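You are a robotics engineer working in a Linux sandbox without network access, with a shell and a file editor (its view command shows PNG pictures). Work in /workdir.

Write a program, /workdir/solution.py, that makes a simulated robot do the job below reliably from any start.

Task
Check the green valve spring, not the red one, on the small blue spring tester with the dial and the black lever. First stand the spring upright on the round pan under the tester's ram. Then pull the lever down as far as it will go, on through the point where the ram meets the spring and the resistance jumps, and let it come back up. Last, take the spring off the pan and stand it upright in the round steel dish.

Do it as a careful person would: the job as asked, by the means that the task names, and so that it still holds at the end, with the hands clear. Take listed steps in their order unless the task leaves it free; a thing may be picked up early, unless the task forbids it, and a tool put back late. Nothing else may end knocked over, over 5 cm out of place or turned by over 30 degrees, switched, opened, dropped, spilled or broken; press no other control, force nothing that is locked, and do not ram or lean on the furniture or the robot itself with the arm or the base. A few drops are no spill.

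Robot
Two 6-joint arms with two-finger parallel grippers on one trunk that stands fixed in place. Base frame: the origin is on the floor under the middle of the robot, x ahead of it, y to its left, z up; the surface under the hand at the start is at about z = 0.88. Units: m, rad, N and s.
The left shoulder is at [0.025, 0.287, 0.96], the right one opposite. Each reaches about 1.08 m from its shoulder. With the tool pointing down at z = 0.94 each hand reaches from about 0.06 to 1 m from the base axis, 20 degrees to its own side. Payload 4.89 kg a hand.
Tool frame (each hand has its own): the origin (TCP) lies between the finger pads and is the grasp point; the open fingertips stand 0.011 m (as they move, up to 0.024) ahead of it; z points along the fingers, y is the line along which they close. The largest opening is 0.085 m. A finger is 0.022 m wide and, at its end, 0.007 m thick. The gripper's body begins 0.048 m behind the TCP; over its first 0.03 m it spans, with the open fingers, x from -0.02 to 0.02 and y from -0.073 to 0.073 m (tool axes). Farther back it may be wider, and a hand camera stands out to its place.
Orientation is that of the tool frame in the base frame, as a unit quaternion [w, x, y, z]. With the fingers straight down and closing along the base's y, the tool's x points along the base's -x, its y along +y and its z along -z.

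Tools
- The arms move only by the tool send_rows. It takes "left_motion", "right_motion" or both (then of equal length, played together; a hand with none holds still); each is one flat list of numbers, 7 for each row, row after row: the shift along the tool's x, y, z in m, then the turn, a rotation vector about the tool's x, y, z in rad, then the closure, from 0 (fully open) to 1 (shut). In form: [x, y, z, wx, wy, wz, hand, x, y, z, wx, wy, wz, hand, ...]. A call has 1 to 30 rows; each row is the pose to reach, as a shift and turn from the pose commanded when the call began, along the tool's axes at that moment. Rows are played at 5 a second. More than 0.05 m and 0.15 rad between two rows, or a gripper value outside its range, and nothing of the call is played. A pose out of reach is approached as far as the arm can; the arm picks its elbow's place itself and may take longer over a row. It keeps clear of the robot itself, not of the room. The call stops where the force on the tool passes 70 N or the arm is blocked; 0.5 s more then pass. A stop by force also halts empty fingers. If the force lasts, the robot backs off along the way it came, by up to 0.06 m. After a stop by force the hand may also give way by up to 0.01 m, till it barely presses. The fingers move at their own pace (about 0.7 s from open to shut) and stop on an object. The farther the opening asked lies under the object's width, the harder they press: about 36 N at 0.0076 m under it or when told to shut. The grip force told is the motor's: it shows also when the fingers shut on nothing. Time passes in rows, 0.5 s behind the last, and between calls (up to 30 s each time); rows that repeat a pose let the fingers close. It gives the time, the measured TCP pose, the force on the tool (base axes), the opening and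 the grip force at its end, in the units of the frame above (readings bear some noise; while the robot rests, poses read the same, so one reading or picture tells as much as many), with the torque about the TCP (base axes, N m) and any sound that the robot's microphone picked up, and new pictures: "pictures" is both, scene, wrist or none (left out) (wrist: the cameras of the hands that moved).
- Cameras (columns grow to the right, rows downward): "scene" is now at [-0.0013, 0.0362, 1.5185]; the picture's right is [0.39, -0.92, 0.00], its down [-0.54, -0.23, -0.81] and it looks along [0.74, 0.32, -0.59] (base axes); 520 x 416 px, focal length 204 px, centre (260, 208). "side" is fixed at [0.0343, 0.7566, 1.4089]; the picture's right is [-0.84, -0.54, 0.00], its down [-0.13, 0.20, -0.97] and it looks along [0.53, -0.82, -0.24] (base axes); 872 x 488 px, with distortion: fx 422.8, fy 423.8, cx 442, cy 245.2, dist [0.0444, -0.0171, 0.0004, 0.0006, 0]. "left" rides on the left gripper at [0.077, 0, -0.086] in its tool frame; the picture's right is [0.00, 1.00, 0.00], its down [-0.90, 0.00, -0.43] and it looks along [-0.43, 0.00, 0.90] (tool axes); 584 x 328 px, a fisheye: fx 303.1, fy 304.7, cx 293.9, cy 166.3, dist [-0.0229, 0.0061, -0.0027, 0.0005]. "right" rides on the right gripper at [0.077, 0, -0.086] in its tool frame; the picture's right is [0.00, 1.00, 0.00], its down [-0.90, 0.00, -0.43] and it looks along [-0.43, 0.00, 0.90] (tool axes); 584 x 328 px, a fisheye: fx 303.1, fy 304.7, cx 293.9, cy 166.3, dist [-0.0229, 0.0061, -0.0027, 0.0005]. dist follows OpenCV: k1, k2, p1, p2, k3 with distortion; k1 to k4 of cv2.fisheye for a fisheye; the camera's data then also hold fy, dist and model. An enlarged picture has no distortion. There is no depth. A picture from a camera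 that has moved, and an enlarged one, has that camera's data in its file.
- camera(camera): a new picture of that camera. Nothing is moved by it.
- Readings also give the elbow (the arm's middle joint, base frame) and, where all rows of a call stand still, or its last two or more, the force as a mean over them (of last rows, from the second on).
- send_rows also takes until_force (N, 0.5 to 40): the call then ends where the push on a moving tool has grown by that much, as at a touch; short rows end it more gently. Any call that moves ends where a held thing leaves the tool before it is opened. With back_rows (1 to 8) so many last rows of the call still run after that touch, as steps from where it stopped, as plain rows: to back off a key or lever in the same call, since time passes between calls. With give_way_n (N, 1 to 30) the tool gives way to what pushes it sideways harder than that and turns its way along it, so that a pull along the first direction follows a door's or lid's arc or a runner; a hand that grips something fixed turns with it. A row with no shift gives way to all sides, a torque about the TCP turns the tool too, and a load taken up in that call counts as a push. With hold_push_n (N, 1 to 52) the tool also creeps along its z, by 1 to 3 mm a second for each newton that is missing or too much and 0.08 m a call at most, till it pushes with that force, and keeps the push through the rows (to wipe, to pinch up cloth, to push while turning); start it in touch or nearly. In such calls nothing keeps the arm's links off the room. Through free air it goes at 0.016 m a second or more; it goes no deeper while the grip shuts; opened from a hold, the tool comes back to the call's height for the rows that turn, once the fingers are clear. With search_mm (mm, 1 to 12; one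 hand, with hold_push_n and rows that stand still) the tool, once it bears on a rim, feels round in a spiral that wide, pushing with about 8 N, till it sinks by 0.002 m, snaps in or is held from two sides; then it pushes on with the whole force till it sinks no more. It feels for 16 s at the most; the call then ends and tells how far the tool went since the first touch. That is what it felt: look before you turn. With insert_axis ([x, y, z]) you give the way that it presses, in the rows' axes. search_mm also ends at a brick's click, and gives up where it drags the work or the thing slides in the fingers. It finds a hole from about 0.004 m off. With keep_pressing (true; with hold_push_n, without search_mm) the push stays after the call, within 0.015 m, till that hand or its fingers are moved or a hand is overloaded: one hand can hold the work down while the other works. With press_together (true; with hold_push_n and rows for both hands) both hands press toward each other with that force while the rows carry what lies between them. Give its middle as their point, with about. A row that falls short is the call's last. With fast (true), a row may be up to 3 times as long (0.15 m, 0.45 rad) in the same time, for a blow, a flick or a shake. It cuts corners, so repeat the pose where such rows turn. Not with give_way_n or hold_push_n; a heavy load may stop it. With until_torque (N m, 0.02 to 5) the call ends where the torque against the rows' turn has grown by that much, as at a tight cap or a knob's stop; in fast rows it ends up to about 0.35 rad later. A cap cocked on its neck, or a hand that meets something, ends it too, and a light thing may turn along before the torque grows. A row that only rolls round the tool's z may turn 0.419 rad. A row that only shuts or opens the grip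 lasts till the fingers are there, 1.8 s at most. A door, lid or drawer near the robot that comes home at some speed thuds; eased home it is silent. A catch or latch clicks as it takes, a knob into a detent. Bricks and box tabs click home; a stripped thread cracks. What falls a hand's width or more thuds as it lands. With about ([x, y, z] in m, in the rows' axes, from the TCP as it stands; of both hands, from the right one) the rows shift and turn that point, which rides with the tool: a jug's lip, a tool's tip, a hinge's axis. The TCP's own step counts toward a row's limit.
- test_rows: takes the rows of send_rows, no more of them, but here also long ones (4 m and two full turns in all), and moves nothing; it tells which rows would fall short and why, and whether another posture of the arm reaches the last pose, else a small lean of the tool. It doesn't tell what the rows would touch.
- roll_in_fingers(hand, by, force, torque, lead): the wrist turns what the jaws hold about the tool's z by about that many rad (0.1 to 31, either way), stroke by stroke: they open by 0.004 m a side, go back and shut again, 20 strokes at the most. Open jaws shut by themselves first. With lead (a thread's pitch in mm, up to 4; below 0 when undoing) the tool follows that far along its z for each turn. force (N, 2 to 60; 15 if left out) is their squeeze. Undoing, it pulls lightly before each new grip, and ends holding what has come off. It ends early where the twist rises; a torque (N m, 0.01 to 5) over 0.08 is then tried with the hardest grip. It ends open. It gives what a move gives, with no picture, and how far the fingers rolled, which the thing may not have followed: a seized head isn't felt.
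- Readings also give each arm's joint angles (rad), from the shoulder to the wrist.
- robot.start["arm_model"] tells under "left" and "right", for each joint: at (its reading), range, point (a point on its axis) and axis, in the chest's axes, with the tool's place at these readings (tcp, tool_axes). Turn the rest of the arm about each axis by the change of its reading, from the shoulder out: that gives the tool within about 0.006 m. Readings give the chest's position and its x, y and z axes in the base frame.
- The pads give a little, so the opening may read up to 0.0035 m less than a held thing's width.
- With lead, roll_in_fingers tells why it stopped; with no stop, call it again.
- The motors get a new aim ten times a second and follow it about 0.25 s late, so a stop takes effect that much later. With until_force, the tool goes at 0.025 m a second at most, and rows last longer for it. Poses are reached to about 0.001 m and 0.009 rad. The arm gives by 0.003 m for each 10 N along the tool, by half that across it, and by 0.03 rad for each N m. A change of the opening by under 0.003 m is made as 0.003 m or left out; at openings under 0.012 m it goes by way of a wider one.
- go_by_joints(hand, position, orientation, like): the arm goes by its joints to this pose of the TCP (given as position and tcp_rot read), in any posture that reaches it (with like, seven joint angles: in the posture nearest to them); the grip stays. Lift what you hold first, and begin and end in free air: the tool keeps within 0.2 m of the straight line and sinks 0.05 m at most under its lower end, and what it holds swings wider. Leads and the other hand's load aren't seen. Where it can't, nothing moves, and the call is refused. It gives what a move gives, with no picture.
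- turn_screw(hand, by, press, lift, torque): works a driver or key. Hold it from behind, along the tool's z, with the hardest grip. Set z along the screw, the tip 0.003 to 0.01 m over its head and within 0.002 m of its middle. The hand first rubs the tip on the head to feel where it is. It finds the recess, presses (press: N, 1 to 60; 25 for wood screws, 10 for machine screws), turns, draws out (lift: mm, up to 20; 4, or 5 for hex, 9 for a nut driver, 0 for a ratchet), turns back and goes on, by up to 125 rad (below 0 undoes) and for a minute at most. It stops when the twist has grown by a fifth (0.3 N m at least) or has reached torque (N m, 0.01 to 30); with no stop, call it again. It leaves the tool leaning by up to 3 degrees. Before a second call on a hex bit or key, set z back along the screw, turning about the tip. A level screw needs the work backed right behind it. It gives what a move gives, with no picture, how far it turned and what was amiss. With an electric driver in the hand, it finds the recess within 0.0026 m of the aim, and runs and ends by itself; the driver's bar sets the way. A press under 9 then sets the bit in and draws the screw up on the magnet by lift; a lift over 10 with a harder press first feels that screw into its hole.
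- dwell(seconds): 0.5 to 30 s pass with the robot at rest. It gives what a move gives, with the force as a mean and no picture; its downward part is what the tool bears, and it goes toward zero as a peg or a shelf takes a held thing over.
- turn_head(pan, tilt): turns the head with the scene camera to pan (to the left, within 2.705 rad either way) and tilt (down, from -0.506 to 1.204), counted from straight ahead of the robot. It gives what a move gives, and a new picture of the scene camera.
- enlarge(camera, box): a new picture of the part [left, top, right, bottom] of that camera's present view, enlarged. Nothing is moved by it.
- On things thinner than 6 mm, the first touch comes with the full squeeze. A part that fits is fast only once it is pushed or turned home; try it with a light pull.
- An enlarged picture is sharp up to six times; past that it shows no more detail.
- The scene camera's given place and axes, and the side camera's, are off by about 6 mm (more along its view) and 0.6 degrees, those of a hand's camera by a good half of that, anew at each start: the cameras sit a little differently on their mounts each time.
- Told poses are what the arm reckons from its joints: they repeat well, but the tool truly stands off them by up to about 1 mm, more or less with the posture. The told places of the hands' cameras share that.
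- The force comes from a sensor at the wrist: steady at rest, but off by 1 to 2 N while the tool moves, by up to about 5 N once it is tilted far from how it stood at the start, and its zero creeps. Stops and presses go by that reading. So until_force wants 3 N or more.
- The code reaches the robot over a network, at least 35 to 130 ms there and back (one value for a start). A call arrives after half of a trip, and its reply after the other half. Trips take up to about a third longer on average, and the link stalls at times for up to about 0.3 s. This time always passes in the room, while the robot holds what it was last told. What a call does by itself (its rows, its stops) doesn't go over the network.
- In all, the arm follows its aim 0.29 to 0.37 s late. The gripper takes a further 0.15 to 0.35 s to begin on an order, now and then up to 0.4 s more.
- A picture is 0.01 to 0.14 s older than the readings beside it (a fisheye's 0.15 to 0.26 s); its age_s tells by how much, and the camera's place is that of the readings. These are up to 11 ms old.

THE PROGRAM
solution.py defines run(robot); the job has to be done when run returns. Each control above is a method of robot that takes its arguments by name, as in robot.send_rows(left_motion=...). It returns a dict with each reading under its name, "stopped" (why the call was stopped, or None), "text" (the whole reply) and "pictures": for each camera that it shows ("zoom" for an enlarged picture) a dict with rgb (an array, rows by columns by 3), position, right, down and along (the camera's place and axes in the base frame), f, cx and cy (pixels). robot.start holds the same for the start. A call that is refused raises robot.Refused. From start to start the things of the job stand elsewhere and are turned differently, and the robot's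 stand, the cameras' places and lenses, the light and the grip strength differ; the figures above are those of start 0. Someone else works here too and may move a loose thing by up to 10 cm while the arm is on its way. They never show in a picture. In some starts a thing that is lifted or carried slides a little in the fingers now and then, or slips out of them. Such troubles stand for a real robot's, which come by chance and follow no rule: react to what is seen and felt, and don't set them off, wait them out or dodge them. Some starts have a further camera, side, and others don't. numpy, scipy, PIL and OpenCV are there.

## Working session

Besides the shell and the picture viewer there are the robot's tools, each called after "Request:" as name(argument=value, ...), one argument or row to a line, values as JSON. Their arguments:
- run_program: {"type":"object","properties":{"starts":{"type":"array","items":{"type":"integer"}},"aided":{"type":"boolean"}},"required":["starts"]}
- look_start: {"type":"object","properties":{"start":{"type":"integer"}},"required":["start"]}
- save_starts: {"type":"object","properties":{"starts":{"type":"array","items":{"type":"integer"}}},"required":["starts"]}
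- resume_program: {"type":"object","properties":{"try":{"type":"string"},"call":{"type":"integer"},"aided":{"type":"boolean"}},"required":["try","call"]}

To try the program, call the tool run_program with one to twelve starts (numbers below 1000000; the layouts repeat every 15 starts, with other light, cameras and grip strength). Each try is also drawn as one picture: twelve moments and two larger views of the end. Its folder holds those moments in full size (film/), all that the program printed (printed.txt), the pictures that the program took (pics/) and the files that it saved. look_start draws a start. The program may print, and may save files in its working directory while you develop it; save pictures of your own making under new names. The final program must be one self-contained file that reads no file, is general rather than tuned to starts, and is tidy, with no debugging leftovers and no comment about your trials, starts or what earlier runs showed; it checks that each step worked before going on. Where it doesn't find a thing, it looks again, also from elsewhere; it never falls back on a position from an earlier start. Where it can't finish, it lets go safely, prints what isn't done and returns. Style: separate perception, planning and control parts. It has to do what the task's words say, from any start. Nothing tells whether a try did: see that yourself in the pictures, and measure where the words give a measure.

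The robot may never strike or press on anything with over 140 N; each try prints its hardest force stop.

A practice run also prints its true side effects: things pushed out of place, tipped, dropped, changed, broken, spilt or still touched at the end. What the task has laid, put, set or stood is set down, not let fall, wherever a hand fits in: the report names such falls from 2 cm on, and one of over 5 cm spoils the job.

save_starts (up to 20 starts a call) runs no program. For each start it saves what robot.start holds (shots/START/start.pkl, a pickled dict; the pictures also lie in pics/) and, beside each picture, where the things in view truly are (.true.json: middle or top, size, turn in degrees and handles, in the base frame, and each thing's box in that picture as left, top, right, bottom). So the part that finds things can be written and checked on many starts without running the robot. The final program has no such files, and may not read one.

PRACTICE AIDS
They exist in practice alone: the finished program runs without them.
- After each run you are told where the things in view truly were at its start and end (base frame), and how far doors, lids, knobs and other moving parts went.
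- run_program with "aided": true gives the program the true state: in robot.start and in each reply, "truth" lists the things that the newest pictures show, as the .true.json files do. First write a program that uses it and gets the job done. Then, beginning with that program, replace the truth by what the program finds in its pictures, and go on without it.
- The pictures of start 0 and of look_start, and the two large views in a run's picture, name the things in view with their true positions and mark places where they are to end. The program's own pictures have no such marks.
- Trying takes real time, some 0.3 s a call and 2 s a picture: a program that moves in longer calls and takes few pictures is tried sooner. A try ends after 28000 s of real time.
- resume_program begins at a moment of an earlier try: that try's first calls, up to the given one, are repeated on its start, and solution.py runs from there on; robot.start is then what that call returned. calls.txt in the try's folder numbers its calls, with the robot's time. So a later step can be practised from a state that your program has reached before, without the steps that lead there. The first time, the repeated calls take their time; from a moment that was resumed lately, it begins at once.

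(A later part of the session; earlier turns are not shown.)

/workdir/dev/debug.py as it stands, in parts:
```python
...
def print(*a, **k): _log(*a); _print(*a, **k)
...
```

Request:
run_program(
  starts=[189,190,191,192,193,194,195,196,197,198,199,305],
)

```text
start 189: the program ran to its end; ended at 243 s after 114 calls; force stops 0; side effects: none; picture: runs/036_start189/film.png
truly, at the start (base frame, m): valve spring middle [0.544, -0.334, 0.897], turned 8.0 degrees; spring tester pan top [0.755, -0.15, 0.965], turned -90.0 degrees; spring tester lever middle [0.696, -0.196, 1.235], turned to -0.0 degrees (shut 0.0, open 75.0); parts dish top [0.519, 0.071, 0.894], turned -104.0 degrees; sooty spark plug middle [0.591, 0.29, 0.888], turned -90.0 degrees; spare spark plug middle [0.591, 0.22, 0.888], turned -90.0 degrees; spark plug tester switch middle [0.737, 0.26, 0.95], turned to 0.0 degrees (shut 0.0, open 90.0); spark plug tester hood middle [0.845, 0.23, 1.101], turned to -0.0 degrees (shut 0.0, open 100.0); plug cleaning button middle [0.745, 0.32, 0.955], slid to -0.0 (shut 0.0, open 0.004); spark test button middle [0.745, 0.195, 0.955], slid to -0.0 (shut 0.0, open 0.004); diesel injector middle [0.59, 0.44, 0.891], turned -90.0 degrees; steel parts dish middle [0.519, 0.071, 0.901], turned -104.0 degrees; pop tester pipe union middle [0.767, 0.611, 1.183], slid to 0.0 (shut 0.0, open 0.102); diesel injector middle [0.67, 0.48, 0.891], turned -90.0 degrees
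truly, at the end (base frame, m): valve spring middle [0.526, 0.081, 0.911], turned 108.0 degrees; spring tester pan top [0.755, -0.15, 0.965], turned -90.0 degrees; spring tester lever middle [0.696, -0.196, 1.235], turned to -0.0 degrees (shut 0.0, open 75.0); parts dish top [0.519, 0.071, 0.894], turned -104.0 degrees
truly, parts that move: spring tester lever turns from 0 (shut) to 75 (open) degrees: -0 at the start, -0 to 74.8 on the way, -0 at the end; spark plug tester switch turns from 0 (shut) to 90 (open) degrees: 0 at the start, 0 to 0 on the way, 0 at the end; spark plug tester hood turns from 0 (shut) to 100 (open) degrees: -0 at the start, -0 to -0 on the way, -0 at the end; plug cleaning button slides from 0 (shut) to 4 (open) mm: -0 at the start, -0 to -0 on the way, -0 at the end; spark test button slides from 0 (shut) to 4 (open) mm: -0 at the start, -0 to -0 on the way, -0 at the end; pop tester pipe union slides from 0 (shut) to 102 (open) mm: 0 at the start, 0 to 0 on the way, 0 at the end; spring tester ram slides from 0 (shut) to 40 (open) mm: 0 at the start, 0 to 39.9 on the way, 0 at the end; first spring retainer slides from 0 (shut) to 16 (open) mm: -0 at the start, -0 to 16 on the way, -0 at the end
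Done: the spring was tested and stands in the dish.

start 190: the program ran to its end; ended at 295 s after 138 calls; force stops 0; side effects: none; picture: runs/036_start190/film.png
truly, at the start (base frame, m): valve spring middle [0.563, -0.043, 0.897], turned -5.0 degrees; spring tester pan top [0.755, -0.05, 0.965], turned -90.0 degrees; spring tester lever middle [0.696, -0.096, 1.235], turned to -0.0 degrees (shut 0.0, open 75.0); parts dish top [0.628, 0.147, 0.894], turned -126.0 degrees
truly, at the end (base frame, m): valve spring middle [0.627, 0.14, 0.911], turned -6.0 degrees; spring tester pan top [0.755, -0.05, 0.965], turned -90.0 degrees; spring tester lever middle [0.696, -0.096, 1.235], turned to -0.0 degrees (shut 0.0, open 75.0); parts dish top [0.628, 0.147, 0.894], turned -126.0 degrees
truly, parts that move: spring tester lever turns from 0 (shut) to 75 (open) degrees: -0 at the start, -0 to 74.8 on the way, -0 at the end; first spring retainer slides from 0 (shut) to 16 (open) mm: -0 at the start, -0 to 16 on the way, -0 at the end; second spring retainer slides from 0 (shut) to 16 (open) mm: -0 at the start, -0 to -0 on the way, -0 at the end; spring tester ram slides from 0 (shut) to 40 (open) mm: 0 at the start, 0 to 39.9 on the way, 0 at the end; bearing heater lid turns from 0 (shut) to 100 (open) degrees: -0 at the start, -0 to -0 on the way, -0 at the end; spark test button slides from 0 (shut) to 4 (open) mm: -0 at the start, -0 to -0 on the way, -0 at the end; spark plug tester switch turns from 0 (shut) to 90 (open) degrees: 0 at the start, 0 to 0 on the way, 0 at the end; spark plug tester hood turns from 0 (shut) to 100 (open) degrees: -0 at the start, -0 to -0 on the way, -0 at the end
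Setback: stopped in row 4 (right hand): the held thing left the tool; the commanded pose is now the measured one
Done: the spring was tested and stands in the dish.

start 191: the program ran to its end; ended at 254 s after 116 calls; force stops 0; side effects: none; picture: runs/036_start191/film.png
truly, at the start (base frame, m): valve spring middle [0.629, 0.057, 0.897], turned 155.0 degrees; spring tester pan top [0.755, -0.05, 0.965], turned -90.0 degrees; spring tester lever middle [0.696, -0.096, 1.235], turned to -0.0 degrees (shut 0.0, open 75.0); parts dish top [0.579, 0.176, 0.894], turned -4.0 degrees
truly, at the end (base frame, m): valve spring middle [0.584, 0.187, 0.911], turned -175.0 degrees; spring tester pan top [0.755, -0.05, 0.965], turned -90.0 degrees; spring tester lever middle [0.696, -0.096, 1.235], turned to -0.0 degrees (shut 0.0, open 75.0); parts dish top [0.579, 0.176, 0.894], turned -4.0 degrees
truly, parts that move: spring tester lever turns from 0 (shut) to 75 (open) degrees: -0 at the start, -0 to 74.9 on the way, -0 at the end; spring tester ram slides from 0 (shut) to 40 (open) mm: 0 at the start, 0 to 40 on the way, 0 at the end; second spring retainer slides from 0 (shut) to 16 (open) mm: -0 at the start, -0 to -0 on the way, -0 at the end; first spring retainer slides from 0 (shut) to 16 (open) mm: -0 at the start, -0 to 16 on the way, -0 at the end; bearing heater lid turns from 0 (shut) to 100 (open) degrees: -0 at the start, -0 to -0 on the way, -0 at the end; spark test button slides from 0 (shut) to 4 (open) mm: -0 at the start, -0 to -0 on the way, -0 at the end; spark plug tester switch turns from 0 (shut) to 90 (open) degrees: 0 at the start, 0 to 0 on the way, 0 at the end; spark plug tester hood turns from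 0 (shut) to 100 (open) degrees: -0 at the start, -0 to -0 on the way, -0 at the end
Done: the spring was tested and stands in the dish.

start 192: the program ran to its end; ended at 293 s after 142 calls; force stops 0; side effects: none; picture: runs/036_start192/film.png
truly, at the start (base frame, m): valve spring middle [0.668, -0.323, 0.897], turned 83.0 degrees; spring tester pan top [0.755, -0.05, 0.965], turned -90.0 degrees; spring tester lever middle [0.696, -0.096, 1.235], turned to -0.0 degrees (shut 0.0, open 75.0); parts dish top [0.551, 0.085, 0.894], turned 27.0 degrees
truly, at the end (base frame, m): valve spring middle [0.557, 0.095, 0.911], turned 167.0 degrees; spring tester pan top [0.755, -0.05, 0.965], turned -90.0 degrees; spring tester lever middle [0.696, -0.096, 1.235], turned to -0.0 degrees (shut 0.0, open 75.0); parts dish top [0.551, 0.085, 0.894], turned 27.0 degrees
truly, parts that move: spring tester lever turns from 0 (shut) to 75 (open) degrees: -0 at the start, -0 to 75 on the way, -0 at the end; spring tester ram slides from 0 (shut) to 40 (open) mm: 0 at the start, 0 to 40 on the way, 0 at the end; second spring retainer slides from 0 (shut) to 16 (open) mm: -0 at the start, -0 to -0 on the way, -0 at the end; first spring retainer slides from 0 (shut) to 16 (open) mm: -0 at the start, -0 to 16 on the way, -0 at the end; bearing heater lid turns from 0 (shut) to 100 (open) degrees: -0 at the start, -0 to -0 on the way, -0 at the end; bearing heater switch turns from 0 (shut) to 90 (open) degrees: 0 at the start, 0 to 0 on the way, 0 at the end; spark test button slides from 0 (shut) to 4 (open) mm: -0 at the start, -0 to -0 on the way, -0 at the end; spark plug tester switch turns from 0 (shut) to 90 (open) degrees: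 0 at the start, 0 to 0 on the way, 0 at the end
Done: the spring was tested and stands in the dish.

start 193: the program ran to its end; ended at 243 s after 116 calls; force stops 0; side effects: none; picture: runs/036_start193/film.png
truly, at the start (base frame, m): valve spring middle [0.535, -0.256, 0.897], turned -72.0 degrees; spring tester pan top [0.755, -0.05, 0.965], turned -90.0 degrees; spring tester lever middle [0.696, -0.096, 1.235], turned to -0.0 degrees (shut 0.0, open 75.0); parts dish top [0.557, 0.171, 0.894], turned 66.0 degrees
truly, at the end (base frame, m): valve spring middle [0.564, 0.179, 0.911], turned -2.0 degrees; spring tester pan top [0.755, -0.05, 0.965], turned -90.0 degrees; spring tester lever middle [0.696, -0.096, 1.235], turned to -0.0 degrees (shut 0.0, open 75.0); parts dish top [0.557, 0.171, 0.894], turned 66.0 degrees
truly, parts that move: spring tester lever turns from 0 (shut) to 75 (open) degrees: -0 at the start, -0 to 75 on the way, -0 at the end; spring tester ram slides from 0 (shut) to 40 (open) mm: 0 at the start, 0 to 40 on the way, 0 at the end; first spring retainer slides from 0 (shut) to 16 (open) mm: -0 at the start, -0 to 16 on the way, -0 at the end; second spring retainer slides from 0 (shut) to 16 (open) mm: -0 at the start, -0 to -0 on the way, -0 at the end; bearing heater lid turns from 0 (shut) to 100 (open) degrees: -0 at the start, -0 to -0 on the way, -0 at the end; bearing heater switch turns from 0 (shut) to 90 (open) degrees: 0 at the start, 0 to 0 on the way, 0 at the end; spark test button slides from 0 (shut) to 4 (open) mm: -0 at the start, -0 to -0 on the way, -0 at the end; spark plug tester hood turns from 0 (shut) to 100 (open) degrees: -0 at the start, -0 to -0 on the way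, -0 at the end
Done: the spring was tested and stands in the dish.

start 194: the program ran to its end; ended at 401 s after 184 calls; force stops 0; side effects: none; picture: runs/036_start194/film.png
truly, at the start (base frame, m): valve spring middle [0.697, -0.18, 0.897], turned -51.0 degrees; spring tester pan top [0.755, -0.05, 0.965], turned -90.0 degrees; spring tester lever middle [0.696, -0.096, 1.235], turned to -0.0 degrees (shut 0.0, open 75.0); parts dish top [0.518, 0.147, 0.894], turned -118.0 degrees
truly, at the end (base frame, m): valve spring middle [0.511, 0.138, 0.911], turned -154.0 degrees; spring tester pan top [0.755, -0.05, 0.965], turned -90.0 degrees; spring tester lever middle [0.696, -0.096, 1.235], turned to -0.0 degrees (shut 0.0, open 75.0); parts dish top [0.518, 0.147, 0.894], turned -118.0 degrees
truly, parts that move: spring tester lever turns from 0 (shut) to 75 (open) degrees: -0 at the start, -0 to 75 on the way, -0 at the end; spring tester ram slides from 0 (shut) to 40 (open) mm: 0 at the start, 0 to 40 on the way, 0 at the end; first spring retainer slides from 0 (shut) to 16 (open) mm: -0 at the start, -0 to 16 on the way, -0 at the end; second spring retainer slides from 0 (shut) to 16 (open) mm: -0 at the start, -0 to -0 on the way, -0 at the end; bearing heater lid turns from 0 (shut) to 100 (open) degrees: -0 at the start, -0 to -0 on the way, -0 at the end; bearing heater switch turns from 0 (shut) to 90 (open) degrees: 0 at the start, 0 to 0 on the way, 0 at the end; spark test button slides from 0 (shut) to 4 (open) mm: -0 at the start, -0 to -0 on the way, -0 at the end; spark plug tester hood turns from 0 (shut) to 100 (open) degrees: -0 at the start, -0 to -0 on the way, -0 at the end
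Setback: stopped in row 5 (right hand): the held thing left the tool; the commanded pose is now the measured one
Setback: stopped in row 9 (right hand): the held thing left the tool; the commanded pose is now the measured one
Done: the spring was tested and stands in the dish.

start 195: the program ran to its end; ended at 274 s after 122 calls; force stops 0; side effects: none; picture: runs/036_start195/film.png
truly, at the start (base frame, m): valve spring middle [0.58, -0.05, 0.897], turned -159.0 degrees; spring tester pan top [0.705, 0.1, 0.965], turned -90.0 degrees; spring tester lever middle [0.646, 0.054, 1.235], turned to -0.0 degrees (shut 0.0, open 75.0); parts dish top [0.548, 0.186, 0.894], turned 57.0 degrees
truly, at the end (base frame, m): valve spring middle [0.557, 0.186, 0.911], turned -103.0 degrees; spring tester pan top [0.705, 0.1, 0.965], turned -90.0 degrees; spring tester lever middle [0.646, 0.054, 1.235], turned to -0.0 degrees (shut 0.0, open 75.0); parts dish top [0.548, 0.186, 0.894], turned 57.0 degrees
truly, parts that move: spring tester lever turns from 0 (shut) to 75 (open) degrees: -0 at the start, -0 to 75 on the way, -0 at the end; spring tester ram slides from 0 (shut) to 40 (open) mm: 0 at the start, 0 to 40 on the way, 0 at the end; first spring retainer slides from 0 (shut) to 16 (open) mm: -0 at the start, -0 to 16 on the way, -0 at the end; second spring retainer slides from 0 (shut) to 16 (open) mm: -0 at the start, -0 to -0 on the way, -0 at the end; spark test button slides from 0 (shut) to 4 (open) mm: -0 at the start, -0 to -0 on the way, -0 at the end; spark plug tester switch turns from 0 (shut) to 90 (open) degrees: 0 at the start, 0 to 0 on the way, 0 at the end; spark plug tester hood turns from 0 (shut)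 to 100 (open) degrees: -0 at the start, -0 to -0 on the way, -0 at the end; plug cleaning button slides from 0 (shut) to 4 (open) mm: -0 at the start, -0 to -0 on the way, -0 at the end
Done: the spring was tested and stands in the dish.

start 196: the program ran to its end; ended at 235 s after 117 calls; force stops 0; side effects: none; picture: runs/036_start196/film.png
truly, at the start (base frame, m): valve spring middle [0.624, -0.144, 0.897], turned -59.0 degrees; spring tester pan top [0.755, -0.05, 0.965], turned -90.0 degrees; spring tester lever middle [0.696, -0.096, 1.235], turned to -0.0 degrees (shut 0.0, open 75.0); parts dish top [0.587, 0.121, 0.894], turned 27.0 degrees
truly, at the end (base frame, m): valve spring middle [0.597, 0.124, 0.911], turned 2.0 degrees; spring tester pan top [0.755, -0.05, 0.965], turned -90.0 degrees; spring tester lever middle [0.696, -0.096, 1.235], turned to -0.0 degrees (shut 0.0, open 75.0); parts dish top [0.587, 0.121, 0.894], turned 27.0 degrees
truly, parts that move: spring tester lever turns from 0 (shut) to 75 (open) degrees: -0 at the start, -0 to 75 on the way, -0 at the end; spring tester ram slides from 0 (shut) to 40 (open) mm: 0 at the start, 0 to 40 on the way, 0 at the end; first spring retainer slides from 0 (shut) to 16 (open) mm: -0 at the start, -0 to 16 on the way, -0 at the end; second spring retainer slides from 0 (shut) to 16 (open) mm: -0 at the start, -0 to -0 on the way, -0 at the end; bearing heater lid turns from 0 (shut) to 100 (open) degrees: -0 at the start, -0 to -0 on the way, -0 at the end; bearing heater switch turns from 0 (shut) to 90 (open) degrees: 0 at the start, 0 to 0 on the way, 0 at the end; spark test button slides from 0 (shut) to 4 (open) mm: -0 at the start, -0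 to -0 on the way, -0 at the end; spark plug tester switch turns from 0 (shut) to 90 (open) degrees: 0 at the start, 0 to 0 on the way, 0 at the end
Done: the spring was tested and stands in the dish.

start 197: the program ran to its end; ended at 253 s after 116 calls; force stops 0; side effects: none; picture: runs/036_start197/film.png
truly, at the start (base frame, m): valve spring middle [0.574, -0.129, 0.897], turned -161.0 degrees; spring tester pan top [0.755, -0.05, 0.965], turned -90.0 degrees; spring tester lever middle [0.696, -0.096, 1.235], turned to -0.0 degrees (shut 0.0, open 75.0); parts dish top [0.59, 0.014, 0.894], turned 110.0 degrees
truly, at the end (base frame, m): valve spring middle [0.593, 0.021, 0.911], turned -119.0 degrees; spring tester pan top [0.755, -0.05, 0.965], turned -90.0 degrees; spring tester lever middle [0.696, -0.096, 1.235], turned to -0.0 degrees (shut 0.0, open 75.0); parts dish top [0.59, 0.014, 0.894], turned 110.0 degrees
truly, parts that move: spring tester lever turns from 0 (shut) to 75 (open) degrees: -0 at the start, -0 to 74.9 on the way, -0 at the end; first spring retainer slides from 0 (shut) to 16 (open) mm: -0 at the start, -0 to 16 on the way, -0 at the end; spring tester ram slides from 0 (shut) to 40 (open) mm: 0 at the start, 0 to 39.9 on the way, 0 at the end; second spring retainer slides from 0 (shut) to 16 (open) mm: -0 at the start, -0 to -0 on the way, -0 at the end; bearing heater lid turns from 0 (shut) to 100 (open) degrees: -0 at the start, -0 to -0 on the way, -0 at the end; bearing heater switch turns from 0 (shut) to 90 (open) degrees: 0 at the start, 0 to 0 on the way, 0 at the end; spark test button slides from 0 (shut) to 4 (open) mm: -0 at the start, -0 to -0 on the way, -0 at the end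; spark plug tester hood turns from 0 (shut) to 100 (open) degrees: -0 at the start, -0 to -0 on the way, -0 at the end
Done: the spring was tested and stands in the dish.

start 198: the program ran to its end; ended at 322 s after 143 calls; force stops 0; side effects: none; picture: runs/036_start198/film.png
truly, at the start (base frame, m): valve spring middle [0.739, -0.222, 0.897], turned -130.0 degrees; spring tester pan top [0.755, -0.1, 0.965], turned -90.0 degrees; spring tester lever middle [0.696, -0.146, 1.235], turned to -0.0 degrees (shut 0.0, open 75.0); parts dish top [0.545, 0.029, 0.894], turned 18.0 degrees
truly, at the end (base frame, m): valve spring middle [0.543, 0.025, 0.911], turned -85.0 degrees; spring tester pan top [0.755, -0.1, 0.965], turned -90.0 degrees; spring tester lever middle [0.696, -0.146, 1.235], turned to -0.0 degrees (shut 0.0, open 75.0); parts dish top [0.545, 0.029, 0.894], turned 18.0 degrees
truly, parts that move: spring tester lever turns from 0 (shut) to 75 (open) degrees: -0 at the start, -0 to 75 on the way, -0 at the end; spring tester ram slides from 0 (shut) to 40 (open) mm: 0 at the start, 0 to 40 on the way, 0 at the end; first spring retainer slides from 0 (shut) to 16 (open) mm: -0 at the start, -0 to 16 on the way, -0 at the end; second spring retainer slides from 0 (shut) to 16 (open) mm: -0 at the start, -0 to -0 on the way, -0 at the end; bearing heater lid turns from 0 (shut) to 100 (open) degrees: -0 at the start, -0 to -0 on the way, -0 at the end; bearing heater switch turns from 0 (shut) to 90 (open) degrees: 0 at the start, 0 to 0 on the way, 0 at the end; spark test button slides from 0 (shut) to 4 (open) mm: -0 at the start, -0 to -0 on the way, -0 at the end; spark plug tester switch turns from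 0 (shut) to 90 (open) degrees: 0 at the start, 0 to 0 on the way, 0 at the end
Done: the spring was tested and stands in the dish.

start 199: the program ran to its end; ended at 241 s after 117 calls; force stops 0; side effects: none; picture: runs/036_start199/film.png
truly, at the start (base frame, m): valve spring middle [0.534, -0.211, 0.897], turned 8.0 degrees; spring tester pan top [0.755, -0.1, 0.965], turned -90.0 degrees; spring tester lever middle [0.696, -0.146, 1.235], turned to -0.0 degrees (shut 0.0, open 75.0); parts dish top [0.587, -0.087, 0.894], turned 164.0 degrees
truly, at the end (base frame, m): valve spring middle [0.584, -0.092, 0.911], turned 15.0 degrees; spring tester pan top [0.755, -0.1, 0.965], turned -90.0 degrees; spring tester lever middle [0.696, -0.146, 1.235], turned to -0.0 degrees (shut 0.0, open 75.0); parts dish top [0.587, -0.087, 0.894], turned 164.0 degrees
truly, parts that move: spring tester lever turns from 0 (shut) to 75 (open) degrees: -0 at the start, -0 to 74.9 on the way, -0 at the end; first spring retainer slides from 0 (shut) to 16 (open) mm: -0 at the start, -0 to 16 on the way, -0 at the end; spring tester ram slides from 0 (shut) to 40 (open) mm: 0 at the start, 0 to 39.9 on the way, 0 at the end; second spring retainer slides from 0 (shut) to 16 (open) mm: -0 at the start, -0 to -0 on the way, -0 at the end; spark test button slides from 0 (shut) to 4 (open) mm: -0 at the start, -0 to -0 on the way, -0 at the end; bearing heater lid turns from 0 (shut) to 100 (open) degrees: -0 at the start, -0 to -0 on the way, -0 at the end; bearing heater switch turns from 0 (shut) to 90 (open) degrees: 0 at the start, 0 to 0 on the way, 0 at the end; spark plug tester hood turns from 0 (shut) to 100 (open) degrees: -0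 at the start, -0 to -0 on the way, -0 at the end
Done: the spring was tested and stands in the dish.

start 305: the program ran to its end; ended at 490 s after 220 calls; force stops 0; side effects: none; picture: runs/036_start305/film.png
truly, at the start (base frame, m): valve spring middle [0.502, -0.095, 0.897], turned -30.0 degrees; spring tester pan top [0.705, 0.1, 0.965], turned -90.0 degrees; spring tester lever middle [0.646, 0.054, 1.235], turned to -0.0 degrees (shut 0.0, open 75.0); parts dish top [0.606, 0.281, 0.894], turned -89.0 degrees
truly, at the end (base frame, m): valve spring middle [0.593, 0.264, 0.911], turned 11.0 degrees; spring tester pan top [0.705, 0.1, 0.965], turned -90.0 degrees; spring tester lever middle [0.646, 0.054, 1.235], turned to -0.0 degrees (shut 0.0, open 75.0); parts dish top [0.606, 0.281, 0.894], turned -89.0 degrees
truly, parts that move: spring tester lever turns from 0 (shut) to 75 (open) degrees: -0 at the start, -0 to 74.9 on the way, -0 at the end; spring tester ram slides from 0 (shut) to 40 (open) mm: 0 at the start, 0 to 39.9 on the way, 0 at the end; first spring retainer slides from 0 (shut) to 16 (open) mm: -0 at the start, -0 to 16 on the way, -0 at the end; spark test button slides from 0 (shut) to 4 (open) mm: -0 at the start, -0 to -0 on the way, -0 at the end; spark plug tester switch turns from 0 (shut) to 90 (open) degrees: 0 at the start, 0 to 0 on the way, 0 at the end; spark plug tester hood turns from 0 (shut) to 100 (open) degrees: -0 at the start, -0 to -0 on the way, -0 at the end; plug cleaning button slides from 0 (shut) to 4 (open) mm: -0 at the start, -0 to -0 on the way, -0 at the end; second spring retainer slides from 0 (shut) to 16 (open) mm: -0 at the start, -0 to -0 on the way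, -0 at the end
Setback: stopped in row 4 (left hand): the held thing left the tool; the commanded pose is now the measured one
Setback: stopped in row 4 (left hand): the held thing left the tool; the commanded pose is now the measured one
Setback: stopped in row 9 (left hand): the held thing left the tool; the commanded pose is now the measured one
Setback: stopped in row 7 (left hand): the held thing left the tool; the commanded pose is now the measured one
Done: the spring was tested and stands in the dish.
```

```bash
cd /workdir && md5sum solution.py dev/sol.py && ls runs/036_start305 runs/036_start305/film && python - <<'EOF'
import cv2, numpy as np
S=[189,190,191,192,193,194,195,196,197,198,199,305]
ims=[]
for s in S:
    f=cv2.imread(f'runs/036_start{s}/film.png'); im=cv2.resize(f[600:1000,640:1280],(480,300),interpolation=cv2.INTER_AREA)
    cv2.putText(im,str(s),(5,40),0,1,(0,255,255),2); ims.append(im)
cv2.imwrite('v/ends.png',np.vstack([np.hstack(ims[i:i+3]) for i in range(0,12,3)]))
EOF
grep -c "held thing left" runs/036_start*/printed.txt
```

```text
9581f73d18cc04123cf466bb9c4bd35f  solution.py
9581f73d18cc04123cf466bb9c4bd35f  dev/sol.py
runs/036_start305:
calls.txt
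film
film.png
pics
printed.txt
solution.py

runs/036_start305/film:
00_0s.png
01_18s.png
02_24s.png
03_75s.png
04_105s.png
05_141s.png
06_170s.png
07_214s.png
08_275s.png
09_344s.png
10_407s.png
11_490s.png
runs/036_start189/printed.txt:0
runs/036_start190/printed.txt:1
runs/036_start191/printed.txt:0
runs/036_start192/printed.txt:0
runs/036_start193/printed.txt:0
runs/036_start194/printed.txt:2
runs/036_start195/printed.txt:0
runs/036_start196/printed.txt:0
runs/036_start197/printed.txt:0
runs/036_start198/printed.txt:0
runs/036_start199/printed.txt:0
runs/036_start305/printed.txt:4
```

View /workdir/runs/036_start305/film.png

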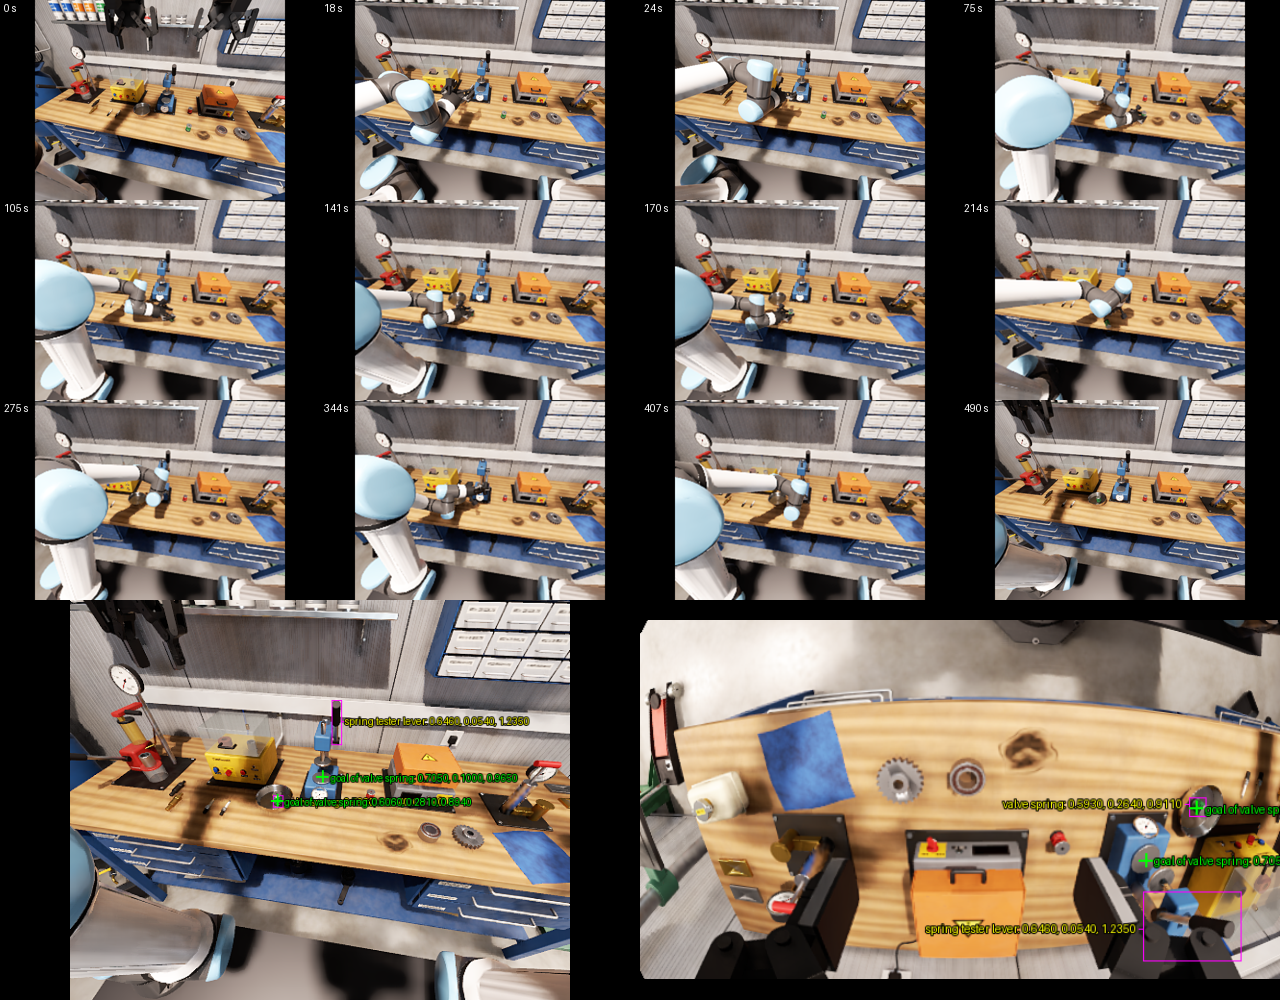

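```bash
cd /workdir && python - <<'EOF'
import cv2, numpy as np, glob
S=[189,190,191,192,193,194,195,196,197,198,199,305]
ims=[]
for s in S:
    p=sorted(glob.glob(f'runs/036_start{s}/pics/*.png'))[-1]; f=cv2.imread(p); im=cv2.resize(f,(330,330),interpolation=cv2.INTER_AREA)
    cv2.putText(im,str(s),(5,30),0,1,(0,255,255),2); ims.append(im)
cv2.imwrite('v/last.png',np.vstack([np.hstack(ims[i:i+4]) for i in range(0,12,4)]))
ims=[]
for s in (192,198):
    P=[p for p in sorted(glob.glob(f'runs/036_start{s}/pics/*.png')) if int(p.split('/')[-1][:3])>22]; print(s,[p.split('/')[-1][:3] for p in P])
    for p in P[:24]:
        im=cv2.resize(cv2.imread(p),(165,165),interpolation=cv2.INTER_AREA); cv2.putText(im,p.split('/')[-1][:3],(3,15),0,.5,(0,255,255),1); ims.append(im)
    while len(ims)%8: ims.append(ims[0]*0)
cv2.imwrite('v/extra.png',np.vstack([np.hstack(ims[i:i+8]) for i in range(0,len(ims),8)]))
EOF
cmp solution.py runs/036_start305/solution.py && echo same
```

```text
192 ['023', '024', '028', '031', '035', '041', '044', '046', '058', '061', '064', '068', '074', '077', '079', '088', '137', '138', '141', '144', '147', '153', '155', '157', '168']
198 ['023', '024', '028', '031', '035', '041', '044', '046', '059', '062', '065', '069', '075', '078', '080', '088', '136', '137', '140', '143', '146', '152', '154', '156', '158', '169']
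same
```

View /workdir/v/last.png

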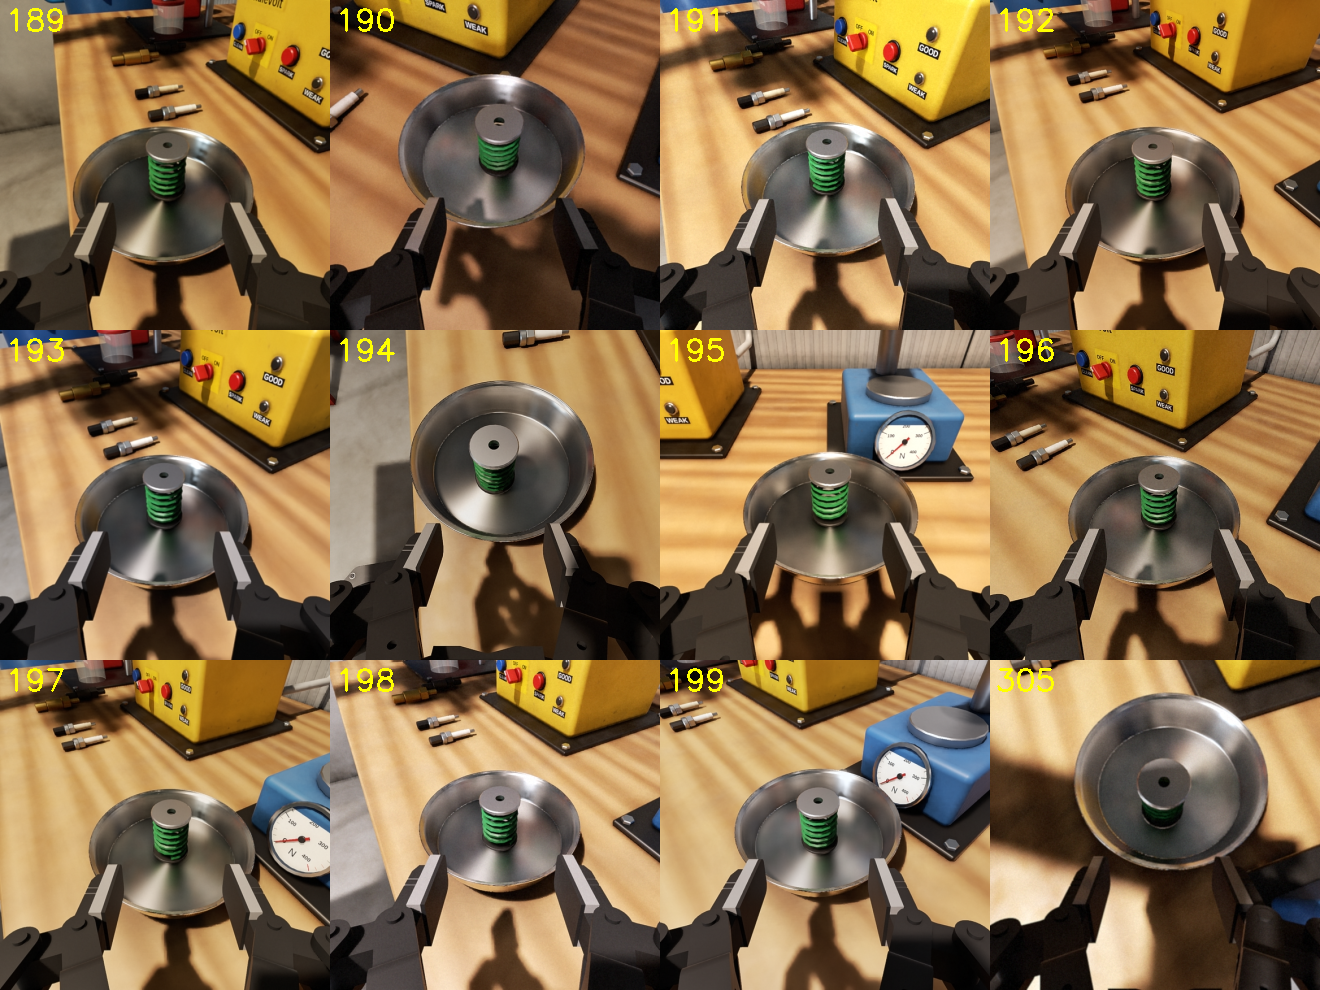

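View /workdir/v/extra.png

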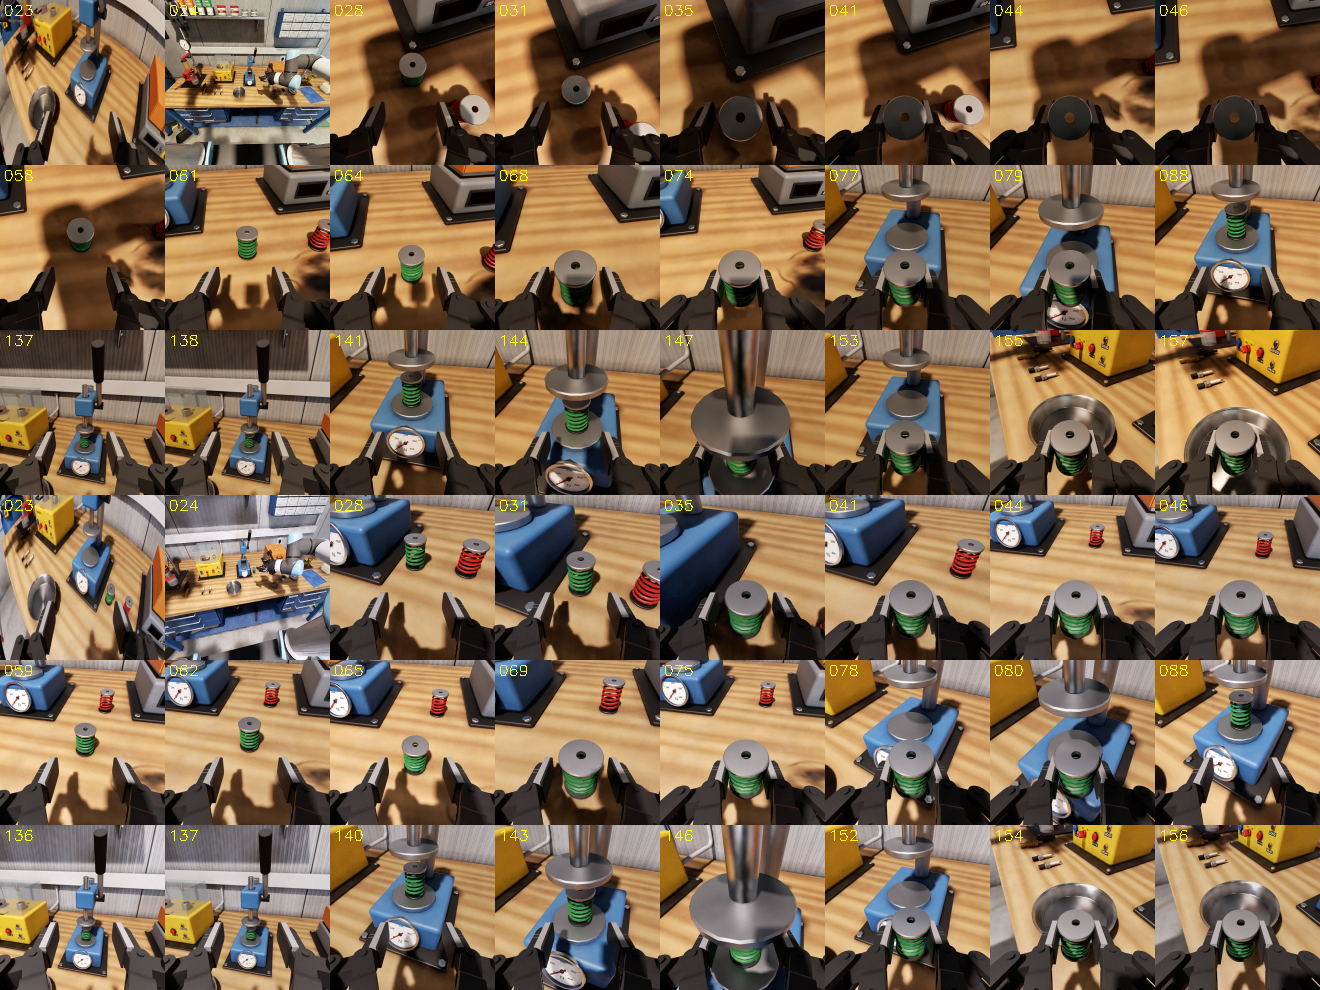

